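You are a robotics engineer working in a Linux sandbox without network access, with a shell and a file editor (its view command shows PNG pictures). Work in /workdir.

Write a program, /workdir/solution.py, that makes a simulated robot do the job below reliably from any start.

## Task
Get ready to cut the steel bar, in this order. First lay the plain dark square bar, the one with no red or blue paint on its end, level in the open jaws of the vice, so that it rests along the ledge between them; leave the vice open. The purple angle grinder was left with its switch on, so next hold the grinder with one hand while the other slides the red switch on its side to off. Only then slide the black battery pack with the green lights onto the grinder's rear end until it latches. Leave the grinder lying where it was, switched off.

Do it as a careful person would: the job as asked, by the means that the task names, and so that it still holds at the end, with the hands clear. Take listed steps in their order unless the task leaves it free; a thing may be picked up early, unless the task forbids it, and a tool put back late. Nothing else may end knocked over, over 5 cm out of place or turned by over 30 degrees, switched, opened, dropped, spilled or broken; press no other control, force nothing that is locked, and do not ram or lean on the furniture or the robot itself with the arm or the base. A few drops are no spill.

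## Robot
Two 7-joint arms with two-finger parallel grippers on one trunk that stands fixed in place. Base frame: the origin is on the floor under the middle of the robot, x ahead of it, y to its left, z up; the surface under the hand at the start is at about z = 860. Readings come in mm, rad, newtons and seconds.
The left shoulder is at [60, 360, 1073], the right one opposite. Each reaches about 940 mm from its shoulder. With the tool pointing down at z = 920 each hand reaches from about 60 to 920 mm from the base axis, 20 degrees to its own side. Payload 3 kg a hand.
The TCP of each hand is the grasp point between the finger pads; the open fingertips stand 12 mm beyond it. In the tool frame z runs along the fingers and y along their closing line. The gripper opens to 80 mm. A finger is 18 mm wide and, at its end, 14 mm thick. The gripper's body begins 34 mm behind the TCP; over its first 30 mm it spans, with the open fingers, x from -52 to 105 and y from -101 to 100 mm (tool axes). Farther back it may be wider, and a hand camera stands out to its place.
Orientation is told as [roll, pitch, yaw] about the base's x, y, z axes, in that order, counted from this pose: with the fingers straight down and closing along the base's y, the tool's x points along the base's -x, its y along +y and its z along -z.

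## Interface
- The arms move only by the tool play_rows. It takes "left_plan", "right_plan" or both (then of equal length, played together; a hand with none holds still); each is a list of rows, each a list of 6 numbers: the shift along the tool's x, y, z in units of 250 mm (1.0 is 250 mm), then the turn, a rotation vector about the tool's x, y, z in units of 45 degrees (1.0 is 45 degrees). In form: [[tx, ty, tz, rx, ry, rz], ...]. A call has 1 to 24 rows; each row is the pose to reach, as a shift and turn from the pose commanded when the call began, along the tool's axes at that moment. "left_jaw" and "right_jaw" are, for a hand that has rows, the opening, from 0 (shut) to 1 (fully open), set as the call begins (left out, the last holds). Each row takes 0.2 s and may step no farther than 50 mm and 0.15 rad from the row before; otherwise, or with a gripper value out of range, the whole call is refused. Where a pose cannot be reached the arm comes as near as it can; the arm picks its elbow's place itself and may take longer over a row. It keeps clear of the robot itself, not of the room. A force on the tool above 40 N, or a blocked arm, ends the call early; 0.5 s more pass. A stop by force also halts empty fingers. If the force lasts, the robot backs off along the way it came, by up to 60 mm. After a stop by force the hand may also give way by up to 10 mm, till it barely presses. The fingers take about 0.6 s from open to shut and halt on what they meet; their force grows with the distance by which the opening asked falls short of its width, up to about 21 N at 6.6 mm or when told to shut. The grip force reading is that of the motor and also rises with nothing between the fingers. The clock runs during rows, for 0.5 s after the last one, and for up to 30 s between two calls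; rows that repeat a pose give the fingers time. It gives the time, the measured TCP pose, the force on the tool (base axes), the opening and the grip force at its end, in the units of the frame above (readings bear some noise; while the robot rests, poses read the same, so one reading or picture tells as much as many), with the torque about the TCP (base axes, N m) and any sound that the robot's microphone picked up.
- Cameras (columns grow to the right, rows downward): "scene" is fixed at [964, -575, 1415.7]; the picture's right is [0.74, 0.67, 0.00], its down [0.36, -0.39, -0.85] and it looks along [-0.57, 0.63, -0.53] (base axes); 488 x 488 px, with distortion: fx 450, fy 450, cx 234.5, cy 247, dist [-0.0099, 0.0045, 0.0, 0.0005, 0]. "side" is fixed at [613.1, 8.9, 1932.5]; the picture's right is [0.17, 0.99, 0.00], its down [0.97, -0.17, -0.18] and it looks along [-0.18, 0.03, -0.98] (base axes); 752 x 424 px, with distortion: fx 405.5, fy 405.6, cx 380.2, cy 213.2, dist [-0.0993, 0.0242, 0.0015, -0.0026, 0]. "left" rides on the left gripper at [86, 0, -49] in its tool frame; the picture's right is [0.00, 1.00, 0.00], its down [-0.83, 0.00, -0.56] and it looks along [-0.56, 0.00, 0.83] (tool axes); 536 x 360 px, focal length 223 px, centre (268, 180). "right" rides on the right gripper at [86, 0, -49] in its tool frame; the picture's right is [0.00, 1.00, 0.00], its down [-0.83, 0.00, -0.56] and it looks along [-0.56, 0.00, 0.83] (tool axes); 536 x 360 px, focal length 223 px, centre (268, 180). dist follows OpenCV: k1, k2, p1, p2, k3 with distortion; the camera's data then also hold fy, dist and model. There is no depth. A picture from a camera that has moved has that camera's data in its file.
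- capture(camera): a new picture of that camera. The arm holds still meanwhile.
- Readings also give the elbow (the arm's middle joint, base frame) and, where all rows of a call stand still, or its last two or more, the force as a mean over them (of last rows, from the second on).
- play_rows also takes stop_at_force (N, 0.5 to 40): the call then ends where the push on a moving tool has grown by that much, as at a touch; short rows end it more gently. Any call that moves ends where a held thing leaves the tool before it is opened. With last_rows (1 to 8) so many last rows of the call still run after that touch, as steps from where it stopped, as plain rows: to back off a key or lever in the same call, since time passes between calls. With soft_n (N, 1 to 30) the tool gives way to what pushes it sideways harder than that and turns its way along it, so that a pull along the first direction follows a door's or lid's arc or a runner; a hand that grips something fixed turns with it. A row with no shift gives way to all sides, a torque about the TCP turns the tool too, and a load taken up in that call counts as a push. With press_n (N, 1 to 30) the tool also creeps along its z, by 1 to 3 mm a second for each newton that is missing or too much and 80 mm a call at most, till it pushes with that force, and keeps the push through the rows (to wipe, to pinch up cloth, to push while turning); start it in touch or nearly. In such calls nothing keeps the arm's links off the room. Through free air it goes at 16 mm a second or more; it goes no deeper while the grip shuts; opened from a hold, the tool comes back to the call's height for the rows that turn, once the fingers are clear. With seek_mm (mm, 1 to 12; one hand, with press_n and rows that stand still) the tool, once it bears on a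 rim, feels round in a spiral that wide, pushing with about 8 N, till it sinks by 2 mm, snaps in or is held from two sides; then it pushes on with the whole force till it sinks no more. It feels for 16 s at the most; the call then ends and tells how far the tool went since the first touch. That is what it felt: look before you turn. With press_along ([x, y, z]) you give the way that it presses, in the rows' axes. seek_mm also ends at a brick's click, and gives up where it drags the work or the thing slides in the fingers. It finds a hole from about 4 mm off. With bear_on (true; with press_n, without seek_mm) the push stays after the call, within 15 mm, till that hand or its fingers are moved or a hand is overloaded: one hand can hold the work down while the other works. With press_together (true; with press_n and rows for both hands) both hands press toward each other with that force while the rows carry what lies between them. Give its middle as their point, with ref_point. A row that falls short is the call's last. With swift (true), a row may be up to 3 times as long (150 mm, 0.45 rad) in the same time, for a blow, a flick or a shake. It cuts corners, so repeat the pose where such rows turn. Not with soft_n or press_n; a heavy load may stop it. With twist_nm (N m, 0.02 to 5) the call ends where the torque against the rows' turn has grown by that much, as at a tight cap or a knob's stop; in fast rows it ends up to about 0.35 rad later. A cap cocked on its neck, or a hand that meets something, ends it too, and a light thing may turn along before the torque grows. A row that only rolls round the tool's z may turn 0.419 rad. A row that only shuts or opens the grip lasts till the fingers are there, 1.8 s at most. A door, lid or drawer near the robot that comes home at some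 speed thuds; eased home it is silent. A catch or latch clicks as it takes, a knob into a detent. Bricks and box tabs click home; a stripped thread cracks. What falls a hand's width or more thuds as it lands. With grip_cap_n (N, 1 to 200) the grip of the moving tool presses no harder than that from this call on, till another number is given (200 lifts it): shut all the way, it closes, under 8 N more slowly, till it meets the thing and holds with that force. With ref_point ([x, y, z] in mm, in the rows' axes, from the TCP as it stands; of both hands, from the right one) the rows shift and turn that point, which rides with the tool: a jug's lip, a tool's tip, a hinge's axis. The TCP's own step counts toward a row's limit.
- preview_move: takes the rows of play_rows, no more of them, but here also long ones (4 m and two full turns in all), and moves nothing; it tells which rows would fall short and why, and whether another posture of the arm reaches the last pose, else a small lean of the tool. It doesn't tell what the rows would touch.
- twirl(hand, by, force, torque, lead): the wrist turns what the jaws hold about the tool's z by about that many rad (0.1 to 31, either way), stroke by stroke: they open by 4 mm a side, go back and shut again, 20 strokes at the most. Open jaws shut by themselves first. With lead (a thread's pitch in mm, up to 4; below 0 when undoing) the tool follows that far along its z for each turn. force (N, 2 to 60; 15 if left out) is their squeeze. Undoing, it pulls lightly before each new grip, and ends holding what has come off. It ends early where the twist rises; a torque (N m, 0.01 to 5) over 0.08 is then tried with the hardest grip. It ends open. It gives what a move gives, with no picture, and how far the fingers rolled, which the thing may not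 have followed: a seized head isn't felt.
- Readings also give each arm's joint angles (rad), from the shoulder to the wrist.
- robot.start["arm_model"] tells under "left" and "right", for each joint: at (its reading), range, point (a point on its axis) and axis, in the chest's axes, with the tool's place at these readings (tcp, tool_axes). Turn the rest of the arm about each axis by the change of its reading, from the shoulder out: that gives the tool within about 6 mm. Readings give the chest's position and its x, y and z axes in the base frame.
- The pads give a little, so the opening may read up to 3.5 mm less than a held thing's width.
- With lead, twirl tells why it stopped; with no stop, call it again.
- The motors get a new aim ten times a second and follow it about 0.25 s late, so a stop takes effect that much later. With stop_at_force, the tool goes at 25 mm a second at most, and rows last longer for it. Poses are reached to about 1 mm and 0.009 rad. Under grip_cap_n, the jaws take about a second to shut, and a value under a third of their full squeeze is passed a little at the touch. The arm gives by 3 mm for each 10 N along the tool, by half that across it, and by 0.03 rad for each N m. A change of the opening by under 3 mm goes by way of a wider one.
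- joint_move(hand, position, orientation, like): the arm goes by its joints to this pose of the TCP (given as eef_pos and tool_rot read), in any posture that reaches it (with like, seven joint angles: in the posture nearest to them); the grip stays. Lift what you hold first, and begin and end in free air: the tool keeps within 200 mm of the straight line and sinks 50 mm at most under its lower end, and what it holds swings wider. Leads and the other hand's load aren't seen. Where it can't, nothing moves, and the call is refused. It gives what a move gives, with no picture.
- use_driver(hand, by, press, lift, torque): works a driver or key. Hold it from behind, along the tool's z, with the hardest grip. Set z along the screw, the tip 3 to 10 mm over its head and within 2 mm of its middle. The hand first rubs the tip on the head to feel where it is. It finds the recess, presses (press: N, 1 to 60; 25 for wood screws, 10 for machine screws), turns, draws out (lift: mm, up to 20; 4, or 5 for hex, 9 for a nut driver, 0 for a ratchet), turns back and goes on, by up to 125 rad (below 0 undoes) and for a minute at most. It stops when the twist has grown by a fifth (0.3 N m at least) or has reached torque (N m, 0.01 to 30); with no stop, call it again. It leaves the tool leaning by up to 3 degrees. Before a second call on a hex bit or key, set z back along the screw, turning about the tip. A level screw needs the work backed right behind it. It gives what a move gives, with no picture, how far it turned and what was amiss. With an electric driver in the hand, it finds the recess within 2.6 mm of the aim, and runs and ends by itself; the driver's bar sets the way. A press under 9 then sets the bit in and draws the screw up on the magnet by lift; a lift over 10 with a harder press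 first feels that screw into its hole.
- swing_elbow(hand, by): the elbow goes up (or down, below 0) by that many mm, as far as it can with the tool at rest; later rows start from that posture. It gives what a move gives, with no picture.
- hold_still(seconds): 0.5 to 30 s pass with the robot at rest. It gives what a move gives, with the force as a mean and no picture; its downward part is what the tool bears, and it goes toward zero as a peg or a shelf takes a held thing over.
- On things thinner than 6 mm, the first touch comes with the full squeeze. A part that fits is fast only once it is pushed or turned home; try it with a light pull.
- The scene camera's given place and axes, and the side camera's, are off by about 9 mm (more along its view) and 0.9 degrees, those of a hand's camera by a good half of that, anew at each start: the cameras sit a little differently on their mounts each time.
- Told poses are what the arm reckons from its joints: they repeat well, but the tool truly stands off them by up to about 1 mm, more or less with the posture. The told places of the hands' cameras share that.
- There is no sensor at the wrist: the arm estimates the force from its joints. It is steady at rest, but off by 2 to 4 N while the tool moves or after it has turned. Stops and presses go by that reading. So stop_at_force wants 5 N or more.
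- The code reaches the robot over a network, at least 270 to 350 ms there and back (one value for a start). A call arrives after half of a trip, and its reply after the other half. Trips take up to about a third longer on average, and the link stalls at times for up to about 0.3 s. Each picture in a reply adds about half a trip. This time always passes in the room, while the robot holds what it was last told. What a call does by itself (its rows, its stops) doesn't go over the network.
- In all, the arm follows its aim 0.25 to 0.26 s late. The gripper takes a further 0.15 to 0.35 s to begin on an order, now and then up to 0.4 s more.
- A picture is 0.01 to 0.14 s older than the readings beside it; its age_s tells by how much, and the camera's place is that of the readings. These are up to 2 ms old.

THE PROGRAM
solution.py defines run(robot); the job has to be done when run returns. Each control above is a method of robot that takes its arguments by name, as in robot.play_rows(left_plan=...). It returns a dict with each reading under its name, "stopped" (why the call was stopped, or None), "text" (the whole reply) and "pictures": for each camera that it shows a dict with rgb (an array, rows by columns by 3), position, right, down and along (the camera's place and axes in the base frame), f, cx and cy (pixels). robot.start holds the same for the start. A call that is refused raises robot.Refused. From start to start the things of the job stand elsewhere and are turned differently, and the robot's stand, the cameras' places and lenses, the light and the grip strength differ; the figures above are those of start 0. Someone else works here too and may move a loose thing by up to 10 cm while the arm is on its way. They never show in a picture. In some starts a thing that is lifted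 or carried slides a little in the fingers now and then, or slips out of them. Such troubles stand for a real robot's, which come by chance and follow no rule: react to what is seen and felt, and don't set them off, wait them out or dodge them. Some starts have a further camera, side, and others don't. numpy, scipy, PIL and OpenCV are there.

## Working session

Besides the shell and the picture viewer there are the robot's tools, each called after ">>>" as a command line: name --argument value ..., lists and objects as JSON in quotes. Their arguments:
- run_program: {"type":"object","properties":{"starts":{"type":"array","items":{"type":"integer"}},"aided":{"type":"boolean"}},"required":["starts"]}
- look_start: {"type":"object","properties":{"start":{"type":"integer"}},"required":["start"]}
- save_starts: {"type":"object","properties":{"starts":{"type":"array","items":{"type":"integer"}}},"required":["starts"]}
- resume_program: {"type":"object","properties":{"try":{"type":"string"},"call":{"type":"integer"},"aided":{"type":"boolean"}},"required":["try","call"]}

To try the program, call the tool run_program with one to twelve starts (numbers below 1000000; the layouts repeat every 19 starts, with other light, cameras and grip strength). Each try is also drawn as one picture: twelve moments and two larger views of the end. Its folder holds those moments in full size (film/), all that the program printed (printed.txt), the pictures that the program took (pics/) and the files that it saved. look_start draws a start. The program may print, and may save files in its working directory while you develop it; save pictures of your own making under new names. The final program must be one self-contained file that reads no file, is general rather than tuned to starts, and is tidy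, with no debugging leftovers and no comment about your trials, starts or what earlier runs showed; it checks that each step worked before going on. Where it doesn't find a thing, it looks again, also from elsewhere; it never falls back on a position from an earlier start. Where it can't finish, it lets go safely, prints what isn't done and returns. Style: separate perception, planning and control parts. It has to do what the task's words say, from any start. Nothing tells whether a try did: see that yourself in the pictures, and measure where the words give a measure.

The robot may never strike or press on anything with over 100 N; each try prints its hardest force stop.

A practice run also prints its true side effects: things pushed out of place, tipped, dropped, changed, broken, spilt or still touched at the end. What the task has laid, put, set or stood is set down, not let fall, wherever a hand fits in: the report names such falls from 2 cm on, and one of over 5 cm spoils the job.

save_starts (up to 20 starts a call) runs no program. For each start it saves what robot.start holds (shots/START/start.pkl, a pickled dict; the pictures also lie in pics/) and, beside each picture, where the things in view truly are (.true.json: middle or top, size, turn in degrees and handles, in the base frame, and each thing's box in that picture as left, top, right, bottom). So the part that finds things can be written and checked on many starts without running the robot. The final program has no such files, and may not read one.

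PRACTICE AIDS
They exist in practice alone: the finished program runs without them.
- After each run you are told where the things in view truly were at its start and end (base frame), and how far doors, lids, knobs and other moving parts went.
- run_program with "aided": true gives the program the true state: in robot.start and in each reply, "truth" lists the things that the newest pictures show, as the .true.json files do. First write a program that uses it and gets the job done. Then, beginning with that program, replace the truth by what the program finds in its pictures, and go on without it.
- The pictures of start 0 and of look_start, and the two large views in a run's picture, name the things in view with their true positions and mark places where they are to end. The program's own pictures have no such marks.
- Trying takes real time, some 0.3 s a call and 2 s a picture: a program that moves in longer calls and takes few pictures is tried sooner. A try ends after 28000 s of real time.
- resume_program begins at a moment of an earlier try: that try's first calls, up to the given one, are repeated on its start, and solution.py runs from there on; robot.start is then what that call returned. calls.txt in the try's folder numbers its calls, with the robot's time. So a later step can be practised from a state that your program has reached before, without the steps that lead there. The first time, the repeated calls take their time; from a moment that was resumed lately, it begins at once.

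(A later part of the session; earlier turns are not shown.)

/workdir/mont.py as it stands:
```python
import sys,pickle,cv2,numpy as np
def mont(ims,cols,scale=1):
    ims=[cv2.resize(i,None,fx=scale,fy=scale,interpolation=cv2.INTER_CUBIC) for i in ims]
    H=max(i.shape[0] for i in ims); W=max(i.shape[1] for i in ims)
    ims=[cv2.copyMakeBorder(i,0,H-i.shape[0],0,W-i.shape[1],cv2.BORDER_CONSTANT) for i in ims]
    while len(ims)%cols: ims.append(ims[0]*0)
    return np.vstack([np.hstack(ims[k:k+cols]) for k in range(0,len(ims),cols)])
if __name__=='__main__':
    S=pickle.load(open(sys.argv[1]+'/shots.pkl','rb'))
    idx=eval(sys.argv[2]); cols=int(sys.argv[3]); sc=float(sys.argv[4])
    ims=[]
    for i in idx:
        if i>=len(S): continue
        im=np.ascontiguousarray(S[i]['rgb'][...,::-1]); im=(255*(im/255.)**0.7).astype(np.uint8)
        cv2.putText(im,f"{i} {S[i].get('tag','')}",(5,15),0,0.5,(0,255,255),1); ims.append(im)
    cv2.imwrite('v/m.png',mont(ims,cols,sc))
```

```bash
cd /workdir; cat p/30_percept.py
```

```text
# ----------------------------------------------------------------------------------------------
# Perception
# ----------------------------------------------------------------------------------------------

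BENCH_GUESS = 860
CHANNELS = ("light", "purple", "green", "red", "blue")


class Shot:
    """One picture from a hand's camera."""

    def __init__(self, eye, picture, opening):
        self.eye, self.focal = eye, picture["f"]
        self.centre = np.array([picture["cx"], picture["cy"]]) - 0.5
        self.told = frame(picture["position"], rigid([picture[k] for k in ("right", "down", "along")]))
        self.fingers = fingers(round(opening), slack=3)
        rgb = np.float32(picture["rgb"]) + 2
        cast = np.median((rgb / rgb.mean(2, keepdims=True)).reshape(-1, 3), 0)
        self.rgb = rgb / cast
        red, green, blue = cv2.GaussianBlur(self.rgb, (0, 0), 0.7).transpose(2, 0, 1)
        light = (red + green + blue) / 3 + 10
        hues = (np.minimum(red, blue) - green, green - np.maximum(red, blue),
                red - np.maximum(green, blue), blue - np.maximum(red, green))
        self.looks = np.dstack([np.log(light)] + [np.clip(hue / light, 0, 1) for hue in hues])

    @property
    def pose(self):
        return shift(*-self.eye.offset) @ self.told @ self.eye.correction

    @property
    def tool(self):
        return shift(*-self.eye.offset) @ self.told @ inverse(CAMERA)

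    def project(self, points):
        local = apply(inverse(self.pose), points)
        return local[..., :2] / np.maximum(local[..., 2:], 1) * self.focal + self.centre

    def shows(self, points, others=()):
        """Which points lie in the picture and are hidden neither by fingers nor by other things."""
        pixels = self.project(points)
        seen = ((pixels > 3) & (pixels < np.array(self.rgb.shape[1::-1]) - 4)).all(1)
        for shape, pose in (Thing(self.fingers, self.tool), *others):
            back = inverse(pose)
            shares = shape.crossings(apply(back, self.pose[:3, 3]), apply(back, points[seen]))
            seen[seen] = shares.min(1) > 0.998
        return seen

    def sample(self, image, pixels):
        """The image's values at a table of pixel positions."""
        return cv2.remap(image, np.float32(pixels), None, cv2.INTER_LINEAR,
                         borderMode=cv2.BORDER_REPLICATE)


class Eye:
    """A hand's camera. It learns from its own pictures how it sits on its mount."""

    def __init__(self):
        self.correction, self.offset = np.eye(4), np.zeros(3)
        self.offsets, self.views, self.matches = [], [], []
        self.sift = cv2.SIFT_create(1500, contrastThreshold=0.012, enable_precise_upscale=True)

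    def take(self, picture, tool, opening):
        """Makes a shot of the picture, whose told place is tied to the tool's own readings."""
        shot = Shot(self, picture, opening)
        self.offsets.append(shot.told[:3, 3] - (tool @ CAMERA)[:3, 3])
        self.offset = np.median(self.offsets, 0)
        return shot

    def learn(self, shot):
        """Matches the shot's features with those of the earlier shots."""
        grey = np.uint8(255 * np.clip(shot.rgb.mean(2) / 255, 0, 1) ** 0.7)
        keys, marks = self.sift.detectAndCompute(grey, None)
        if len(keys) < 2:
            return
        pixels = np.array([key.pt for key in keys])
        rays = unit(np.c_[(pixels - shot.centre) / shot.focal, np.ones(len(keys))])
        free = shot.shows(apply(shot.pose, 300 * rays))
        rays, marks = rays[free], np.sqrt(marks / marks.sum(1, keepdims=True))[free]
        for k, (_, old_rays, old_marks) in enumerate(self.views):
            for best, *rest in cv2.BFMatcher().knnMatch(marks, old_marks, k=2):
                if rest and best.distance < 0.8 * rest[0].distance:
                    self.matches.append([len(self.views), k, *rays[best.queryIdx], *old_rays[best.trainIdx]])
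        self.views.append((shot.told, rays, marks))

    def calibrate(self, focal):
        """Finds the correction under which matched rays meet, and gives the points where they do."""
        told = np.array([view[0] for view in self.views])

        def correction(x):
            return frame(x[:3], Rotation.from_rotvec(x[3:], degrees=True).as_matrix())

        def meet(x, matches):
            first, second = (told @ correction(x))[matches[:, :2].astype(int).T]
            a = np.einsum("nij,nj->ni", first[:, :3, :3], matches[:, 2:5])
            b = np.einsum("nij,nj->ni", second[:, :3, :3], matches[:, 5:])
            across, base = np.cross(a, b), (second - first)[:, :3, 3]
            sine = np.linalg.norm(across, axis=1) + 1e-9
            depths = np.array([(np.cross(base, ray) * across).sum(1) / sine ** 2 for ray in (b, a)])
            miss = (base * across).sum(1) / sine / (np.hypot(*depths) + 1) * focal
            sound = (sine > 0.1) & (depths.min(0) > 60) & (depths.max(0) < 900)
            return miss, first[:, :3, 3] + a * depths[0, :, None] - self.offset, sound

        x, matches = np.zeros(6), np.array(self.matches).reshape(-1, 8)
        miss, points, sound = meet(x, matches)
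        matches = matches[sound & (abs(miss) < 16) & (abs(points[:, 2] - BENCH_GUESS) < 150)]
        prior = 0.3 / np.repeat([6, 0.6], 3)
        for scale in (4, 1.5, 0.5, 0.3):
            x = least_squares(lambda x: np.r_[meet(x, matches)[0], x * prior], x,
                              loss="cauchy", f_scale=scale).x
        self.correction = correction(x)
        miss, points, _ = meet(x, matches)
        return points[abs(miss) < 0.7]


def commonest(values, width):
    """The place where the values lie thickest."""
    peak = values[np.argmax((abs(values[:, None] - values) < width).sum(1))]
    return np.median(values[abs(values - peak) < 2 * width])


def contrast(steps, inner, outer):
    """How well changes of the looks, going outward, fit the edge between two tones: 0 to 1."""
    light, purple, green = steps[..., 0], steps[..., 1], steps[..., 2]
    inner, outer = inner[:, None], outer[:, None]
    fit = np.select(
        [inner == "green", inner == "purple", outer == "purple", (inner == "dark") & (outer == "bench")],
        [3 * green, -3 * purple + 0.3 * abs(light), 3 * purple + 0.3 * abs(light), light], abs(light))
    return np.clip(np.where(inner == "green", -fit, fit) / 0.3, 0, 1)


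Edges = namedtuple("Edges", "points normals scale offsets weights")


def measure_edges(shape, pose, shot, others, reach):
    """The picture's edges within reach (px) of each contour point of the shape at this pose."""
    camera = shot.pose
    points, normals, inner, outer = shape.outline(apply(inverse(pose), camera[:3, 3]))
    points, normals = apply(pose, points), normals @ pose[:3, :3].T
    seen = shot.shows(points, others)
    if not seen.any():
        return None
    points, normals, inner, outer = points[seen], normals[seen], inner[seen], outer[seen]
    pixels = shot.project(points)
    across = unit((normals @ camera[:3, :3])[:, :2])
    scale = ((shot.project(points + 0.1 * normals) - pixels) * across).sum(1) / 0.1
    places = np.arange(-reach - 2, reach + 2.1, 0.5)
    track = pixels[:, None] + places[:, None] * across[:, None]
    aside = across[:, None, ::-1] * [-1, 1]
    colours = sum(shot.sample(shot.rgb, track + k * aside) for k in (-1.2, 0, 1.2))
    looks = shot.sample(shot.looks[..., :3], track)
    slope = np.linalg.norm(colours[:, 5:-1] - colours[:, 1:-5], axis=2)
    slope += np.linalg.norm(colours[:, 4:-2] - colours[:, 2:-4], axis=2)
    before, peak, after = slope[:, :-2], slope[:, 1:-1], slope[:, 2:]
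    offsets = places[4:-4] + 0.25 * (before - after) / np.minimum(before - 2 * peak + after, -1e-6)
    weights = contrast(looks[:, 7:-1] - looks[:, 1:-7], inner, outer) * (peak > before) * (peak >= after)
    return Edges(points, normals, scale, np.clip(offsets, -reach, reach), weights)


Fit = namedtuple("Fit", "pose quality count")
ON_BENCH = np.array([20, 20, 1, 0.1, 0.1, 10])


def refine(shape, pose, shots, others=(), freedom=ON_BENCH, axes=np.eye(3), widths=(3, 1.5, 0.8, 0.6)):
    """Draws the shape's contours onto the pictures' edges.

    The freedom tells how far the pose may be off, in shifts along and turns about the axes. The
    quality is the share of the contour that has found its edge.
    """
    basis = np.kron(np.diag([1, np.pi / 180]), axes) * freedom
    total = np.zeros(6)
    for width in widths:
        found = [measure_edges(shape, pose, shot, others, np.ceil(3 * width)) for shot in shots]
        found = [edges for edges in found if edges]
        if not found:
            return Fit(pose, 0.0, 0)
        points, normals, scale, offsets, weights = map(np.concatenate, zip(*found))
        pivot = apply(pose, shape.middle)
        rates = np.c_[normals, np.cross(points - pivot, normals)] @ basis * scale[:, None]
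        step = np.zeros(6)
        for _ in range(8):
            pull = weights * np.exp(-0.5 * ((offsets - (rates @ step)[:, None]) / width) ** 2)
            pull /= (pull.sum(1, keepdims=True) + 0.15) * 4 * width ** 2
            system = rates.T * pull.sum(1) @ rates + np.eye(6)
            step = np.linalg.solve(system, rates.T @ (pull * offsets).sum(1) - total)
        total += step
        slide, spin = np.split(basis @ step, 2)
        pose = frame(pivot + slide, Rotation.from_rotvec(spin).as_matrix()) @ shift(*-pivot) @ pose
    near = abs(offsets - (rates @ step)[:, None]) < np.maximum(1, 0.8 * scale)[:, None]
    return Fit(pose, (weights * near).max(1).mean(), len(points))


class Overview:
    """The shots' edges and colours, redrawn as seen from straight above at any level."""

    CELL, LAYER = 4, 12

    def __init__(self, shots, bench, low, high):
        self.shots, self.bench, self.layers = shots, bench, {}
        self.grid = np.dstack(np.meshgrid(*[np.arange(a, b, self.CELL) for a, b in zip(low, high)]))

    def layer(self, index):
        if index not in self.layers:
            points = np.dstack([self.grid, np.full(self.grid.shape[:2], self.bench + index * self.LAYER)])
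            total, weights = 0, 0.3
            for shot in self.shots:
                rays = unit(points - shot.pose[:3, 3])
                coarse = points[::3, ::3]
                seen = np.float32(shot.shows(coarse.reshape(-1, 3))).reshape(coarse.shape[:2])
                weight = cv2.resize(seen, points.shape[1::-1]) * np.float32(rays[..., 2:] ** 4)[..., 0]
                looks = shot.sample(shot.looks[..., :3], shot.project(points))
                gx, gy = (cv2.Sobel(looks[..., 0], -1, *order) / 4 for order in ((1, 0), (0, 1)))
                size = np.hypot(gx, gy) + 1e-6
                gx, gy, strength = gx / size, gy / size, size / (size + 0.25)
                maps = np.dstack([gx, gy, gx * gx - gy * gy, 2 * gx * gy]) * strength[..., None]
                maps = np.dstack([maps, np.clip(looks[..., 1:] * 6 - 0.4, 0, 1)])
                total, weights = total + maps * weight[..., None], weights + weight[..., None]
            self.layers[index] = cv2.GaussianBlur(total / weights, (0, 0), 0.6).transpose(2, 0, 1).copy()
        return self.layers[index]

    def propose(self, shape, rest, count, sweep=360):
        """The likeliest poses of a shape that lies on the bench as in the pose at rest."""
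        points, normals, inner, outer = shape.outline(apply(inverse(rest), (0, 0, 5000)))
        some = slice(None, None, len(points) // 110 + 1)
        points, normals = apply(rest, points)[some], (normals @ rest[:3, :3].T)[some]
        inner, outer, halves = inner[some], outer[some], np.int32(normals @ (0.5, 1, 0) > 0)
        margin = int(abs(np.hypot(*points[:, :2].T)).max() / self.CELL) + 3
        rows, columns = np.array(self.grid.shape[:2])
        levels = np.rint(points[:, 2] / self.LAYER).astype(int)
        layers = {k: np.pad(self.layer(k), ((0, 0), (margin, margin), (margin, margin))) for k in set(levels)}
        best, yaws = np.full((rows, columns), -np.inf), np.zeros((rows, columns))

        def window(level, place):
            column, row = np.rint(place[:2] / self.CELL).astype(int) + margin
            return layers[level][:, row:row + rows, column:column + columns]

        for yaw in np.arange(0, sweep, max(3, 110 // margin)):
            spin, sides = turn("z", yaw), np.zeros((2, rows, columns), np.float32)
            for point, normal, level, tone, behind, side in zip(
                    apply(spin, points), apply(spin, normals), levels, inner, outer, halves):
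                (nx, ny, _), maps, score = np.float32(normal), window(level, point), sides[side]
                if tone == "dark" and behind == "bench":
                    score += nx * maps[0] + ny * maps[1]
                else:
                    score += (nx * nx - ny * ny) * maps[2] + 2 * nx * ny * maps[3]
                if tone in CHANNELS:
                    score += 2 * window(level, point - 4 * normal)[3 + CHANNELS.index(tone)]
            score = sides.min(0)
            yaws[score > best], best = yaw, np.maximum(best, score)
        peaks = np.argwhere(best == cv2.dilate(best, np.ones((7, 7))))
        peaks = peaks[np.argsort(-best[tuple(peaks.T)])[:count]]
        return [shift(*self.grid[k], self.bench) @ turn("z", yaws[k]) @ rest for k in map(tuple, peaks)]
```

```bash
cd /workdir; cat p/35_scene.py p/40_arm.py dev.py t6.py
```

```text
def slide_along(pose, shots, others):
    """Shifts the bar's pose along its line to where the pictures show both of its sides."""
    middles = np.arange(-150, 151, 2)
    score = -0.002 * abs(middles)
    for shot in shots:
        edges = measure_edges(BAR_LINE, pose, shot, others, 1.5)
        if edges:
            places = apply(inverse(pose), edges.points)[:, 0]
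            score += (abs(places - middles[:, None]) < BAR_LENGTH / 2) @ (edges.weights.max(1) - 0.5)
    return pose @ shift(middles[score.argmax()])


def painted(pose, shots, others):
    """Whether the bar at this pose bears red or blue paint."""
    points = apply(pose, np.linspace((-BAR_LENGTH / 2, 0, 2), (BAR_LENGTH / 2, 0, 2), 56))
    paint, views = np.zeros(len(points)), np.zeros(len(points))
    for shot in shots:
        seen = shot.shows(points, others)
        paint += seen * (shot.sample(shot.looks[..., 3:], shot.project(points)[None])[0].max(1) > 0.45)
        views += seen
    return (paint > views / 2).sum() >= 2


def switch_place(grinder, shot, others):
    """Where along the grinder the red switch is seen, or None."""
    along = np.arange(SWITCH_OFF - 25, SWITCH_ON + 25, 0.5)
    levels = np.arange(SWITCH_LEVEL - 8, SWITCH_LEVEL + 9)
    points = apply(grinder, [(x, SWITCH_SIDE, z) for z in levels for x in along])
    red = shot.sample(shot.looks[..., 3], shot.project(points)[None]).reshape(len(levels), -1) > 0.35
    covered = along[red.mean(0) > 0.4]
    if shot.shows(points, others).mean() < 0.9 or not 15 < len(covered) / 2 < 45:
        return None
    return covered.mean()


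class Scene:
    """Where the bench and the things on it are."""

    AREA = (180, -760), (1040, 760)
    SURE = {"vice": 0.42, "grinder": 0.45, "pack": 0.45, "bar": 0.62}
    RESTS = {"vice": [np.eye(4)], "grinder": [np.eye(4)], "bar": [shift(z=BAR_WIDTH / 2)],
             "pack": [shift(z=PACK_SIZE[2] / 2)]}

    def __init__(self):
        self.bench, self.poses = BENCH_GUESS, {}

    def things(self, *without):
        return [Thing(SHAPES[name], pose) for name, pose in self.poses.items() if name not in without]

    def map_bench(self, shots, points):
        """Finds the bench's height and all things. The points are places that were seen twice."""
        heights = np.sort(points[:, 2])
        if len(heights) > 50:
            self.bench = commonest(heights[:len(heights) // 3], 2)
        overview = Overview(shots, self.bench, *self.AREA)
        loose = ON_BENCH * [1, 1, 5, 1, 1, 1]
        for name in SHAPES:
            self.pick(name, self.guesses(name, overview), shots, freedom=loose)
        levels = [self.poses[name][2, 3] for name in ("vice", "grinder") if name in self.poses]
        self.bench = np.mean(levels or self.bench)
        for name, pose in self.poses.items():
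            pose[2, 3] = self.bench + self.RESTS[name][0][2, 3]

    def guesses(self, name, overview):
        count, sweep = (8, 180) if name == "bar" else (3, 360)
        return [pose for rest in self.RESTS[name]
                for pose in overview.propose(SHAPES[name], rest, count, sweep)]

    def fit(self, name, pose, shots, others, freedom=ON_BENCH):
        """The thing's fit near the pose; its quality is naught if it cannot be that thing."""
        fit = refine(SHAPES[name], pose, shots, others, freedom)
        if name == "bar" and fit.quality > 0.3:
            fit = refine(BAR, slide_along(fit.pose, shots, others), shots, others, freedom)
            if painted(fit.pose, shots, others):
                return fit._replace(quality=0.0)
        return fit._replace(quality=fit.quality * min(1, fit.count / 50))

    def pick(self, name, guesses, shots, others=(), freedom=ON_BENCH):
        """Notes the best fitting guess as the thing's pose, if it fits well."""
        others = [*self.things(name), *others]
        fits = [self.fit(name, pose, shots, others, freedom) for pose in guesses]
        best = max(fits, key=lambda fit: fit.quality)
        if best.quality > self.SURE[name]:
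            self.poses[name] = best.pose
        return best.quality > self.SURE[name]

    def locate(self, name, shots, others=(), around=None):
        """Looks for the thing round the given place, or else all over the bench."""
        low, high = self.AREA if around is None else (around[:2] - 220, around[:2] + 220)
        guesses = self.guesses(name, Overview(shots, self.bench, low, high))
        return self.pick(name, guesses + [self.poses[name]] if name in self.poses else guesses, shots, others)

    def track(self, name, shot, others=()):
        """Measures the thing anew, provided that it is still about where it was."""
        return self.pick(name, [self.poses[name]], [shot], others)

    def bar_goal(self, yaw):
        return self.poses["vice"] @ shift(GAP_MIDDLE, 0, LEDGE_TOP + BAR_WIDTH / 2) @ turn("z", yaw)


def in_hand(name, grasp, shot, others):
    """The tool's pose on the thing that it holds, which may have slid between the pads, or None."""
    axes, freedom = shot.tool[:3, :3], np.array([10, 0.5, 10, 0.5, 10, 0.5])

    def attempt(x, z, tilt):
        pose = shot.tool @ shift(x, 0, z) @ turn("y", tilt) @ inverse(grasp)
        fit = refine(SHAPES[name], pose, [shot], others, freedom, axes, widths=(5, 3, 1.5, 1))
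        return fit._replace(quality=fit.quality * min(1, fit.count / 15) - 0.002 * np.hypot(x, z))

    best = attempt(0, 0, 0)
    if best.quality < 0.6:
        tries = product((-8, 0, 8), (-4, 0, 6, 12), (-12, 0, 12))
        best = max((attempt(*slide) for slide in tries), key=lambda fit: fit.quality)
    return inverse(best.pose) @ shot.tool if best.quality > 0.45 else None


class Arm:
    """Kinematics of one arm, for many postures at once. Joint angles are in rad."""

    REST = np.array([0, 0, 0, 1.9, 0, 1.4, -0.8])
    PULL = np.array([0.1, 0.05, 0.15, 0, 0.05, 0, 0])
    ROLLS = (-3.0, -0.8, 1.4)

    def __init__(self, start, side):
        model = start["arm_model"][side]
        chest = frame(start["chest position"], rigid(start["chest axes"]))
        self.side, self.zero = side, np.array(model["at"])
        self.low, self.high = np.array(model["range"]).T
        self.points = apply(chest, model["point"])
        self.axes = unit(np.array(model["axis"]) @ chest[:3, :3].T)
        self.tool = chest @ frame(model["tcp"], rigid(model["tool_axes"]))
        self.skews = np.array([np.cross(np.eye(3), axis) for axis in self.axes])

    def forward(self, postures):
        """The tool's poses, and the points and axes of the joints."""
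        angles = (np.atleast_2d(postures) - self.zero)[..., None, None]
        motion = np.tile(np.eye(4), (len(angles), 1, 1))
        points, axes = [], []
        for j, skew in enumerate(self.skews):
            rotation = motion[:, :3, :3]
            points.append(rotation @ self.points[j] + motion[:, :3, 3])
            axes.append(rotation @ self.axes[j])
            swing = np.sin(angles[:, j]) * skew + (1 - np.cos(angles[:, j])) * (skew @ skew)
            motion[:, :3, :3] = rotation + rotation @ swing
            motion[:, :3, 3] = points[-1] - motion[:, :3, :3] @ self.points[j]
        return motion @ self.tool, np.stack(points, 1), np.stack(axes, 1)

    def follow(self, poses, postures, rounds=40, pull=1.0):
        """Postures for the poses near the given ones, and the ease of each: 0 to 1, or -1."""
        poses, postures = np.array(poses), np.array(postures, float)
        middle, half = (self.low + self.high) / 2, (self.high - self.low) / 2
        for k in range(rounds):
            now, points, axes = self.forward(postures)
            spin = Rotation.from_matrix(poses[:, :3, :3] @ now[:, :3, :3].transpose(0, 2, 1))
            error = np.c_[(poses - now)[:, :3, 3] / 300, spin.as_rotvec()]
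            rates = np.concatenate([np.cross(axes, now[:, None, :3, 3] - points) / 300, axes], 2)
            jacobian = rates.transpose(0, 2, 1)
            wish = (self.REST - postures) * self.PULL - 0.6 * ((postures - middle) / half) ** 7
            wish *= pull * (k < rounds - 6)
            left = error[..., None] - jacobian @ wish[..., None]
            step = (rates @ np.linalg.solve(jacobian @ rates + 2e-3 * np.eye(6), left))[..., 0] + wish
            step *= np.minimum(1, 0.4 / (abs(step).max(1, keepdims=True) + 1e-9))
            postures = np.clip(postures + step, self.low + 0.02, self.high - 0.02)
        margin = np.minimum(postures - self.low, self.high - postures).min(1)
        ease = np.minimum(np.minimum(margin, postures[:, 3] - 0.65) / 0.5, 1)
        reached = (np.linalg.norm(error, axis=1) < 0.003) & (ease > 0.15)
        return postures, np.where(reached, ease, -1.0)

    def solve(self, poses):
        """The easiest posture for each of the poses, and its ease."""
        seeds = np.tile(self.REST, (len(poses), len(self.ROLLS), 1))
        seeds[..., 6] = self.ROLLS
        postures, ease = self.follow(np.repeat(poses, len(self.ROLLS), 0), seeds.reshape(-1, 7))
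        postures, ease = postures.reshape(seeds.shape), ease.reshape(seeds.shape[:2])
        best = np.arange(len(poses)), (ease - 0.01 * abs(postures - self.REST).sum(2)).argmax(1)
        return postures[best], ease[best]

import pickle,time,sys,glob,os
exec(''.join(open(f).read() for f in sorted(glob.glob('/workdir/p/[0-9]*.py'))))
from mont import mont
np.set_printoptions(suppress=True,precision=2,linewidth=170)
def toolof(r,h): return frame(r[h+'_eef_pos'],Rotation.from_euler('xyz',r[h+'_tool_rot']).as_matrix())@DOWN
def load9(n):
    cache=f'/workdir/v/c9_{n}.pkl'
    S=pickle.load(open(f'/workdir/runs/009_start{n}/shots.pkl','rb')); st=pickle.load(open(f'/workdir/shots/{n}/start.pkl','rb'))
    eyes={h:Eye() for h in SIDES}; shots=[]; T={}
    for h in SIDES: eyes[h].take(st['pictures'][h],toolof(st,h),80)
    for r in S:
        h=r['side']; s=Shot(eyes[h],r['pictures'][h],80); s.tag=r['tag']; s.side=h; shots.append(s)
        for t in r['truth']: T[t['name']]=t
    if os.path.exists(cache): C=pickle.load(open(cache,'rb'))
    else:
        C={}
        for h in SIDES:
            for s in shots:
                if s.side==h and s.tag=='survey': eyes[h].learn(s)
            pts=eyes[h].calibrate(222.9); C[h]=eyes[h].correction
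            print(n,h,len(pts),'bench %.2f'%commonest(pts[:,2],2),C[h][:3,3],np.degrees(Rotation.from_matrix(C[h][:3,:3]).as_rotvec()))
        pickle.dump(C,open(cache,'wb'))
    for h in SIDES: eyes[h].correction=C[h]
    return shots,true_poses(T)
def true_poses(T):
    P={}
    if 'square steel bar' in T: t=T['square steel bar']; P['bar']=frame(t['centre'])@turn('z',t['yaw'])
    if 'vice ledge' in T: t=T['vice ledge']; P['vice']=frame(t['top'])@shift(z=-85)@turn('z',t['yaw']-90)
    if 'battery pack' in T: t=T['battery pack']; P['pack']=frame(t['centre'])@shift(z=0.5)@turn('z',t['yaw'])
    if 'angle grinder' in T: t=T['angle grinder']; P['grinder']=frame(t['centre'])@turn('z',t['yaw'])@shift(129.7,42.2,-48)
    return P
SH=dict(bar=BAR,vice=VICE,pack=PACK,grinder=GRINDER)
def draw(shot,things,sc=3,crop=True,others=(),gam=0.6):
    im=np.uint8(255*np.clip(shot.rgb[...,::-1]/255,0,1)**gam); im=cv2.resize(im,None,fx=sc,fy=sc,interpolation=cv2.INTER_CUBIC); A=[]
    for shape,pose in things:
        p,n,i,o=shape.outline(apply(inverse(pose),shot.pose[:3,3])); p=apply(pose,p); s=shot.shows(p,others)
        px=(shot.project(p[s])+.5)*sc-.5; A.append(px)
        for q,t in zip(px,i[s]): cv2.circle(im,tuple(np.int32(np.rint(q))),1,dict(dark=(0,255,255),purple=(0,255,0),green=(0,0,255)).get(t,(255,128,0)),-1)
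    A=np.vstack(A)
    if crop and len(A):
        lo=np.maximum(A.min(0)-30,0).astype(int); hi=(A.max(0)+30).astype(int); im=im[lo[1]:hi[1],lo[0]:hi[0]]
    return im
def err(a,b,sym=360):
    d=inverse(b)@a; return np.r_[d[:3,3],(heading(d)+sym/2)%sym-sym/2]
exec(open('dev.py').read())
for n in range(int(sys.argv[1]),10,2):
    shots,P=load9(n); S=[s for s in shots if s.tag=='survey']
    sc=Scene(); t=time.time(); sc.map_bench(S,np.zeros((0,3))); print(n,'bench %.2f t %.1f'%(sc.bench,time.time()-t),list(sc.poses))
    for name,tag in(('bar','square steel bar'),('vice','vice ledge'),('pack','battery pack'),('grinder','angle grinder')):
        if name not in sc.poses: continue
        sw=180 if name=='bar' else 360
        f=sc.fit(name,sc.poses[name],S,sc.things(name)); c=[s for s in shots if s.tag==tag]
        g=sc.fit(name,sc.poses[name],c,sc.things(name))
        print('  ',name,'%.2f'%f.quality,err(sc.poses[name],P[name],sw),'close %.2f'%g.quality,g.count,err(g.pose,P[name],sw))
```

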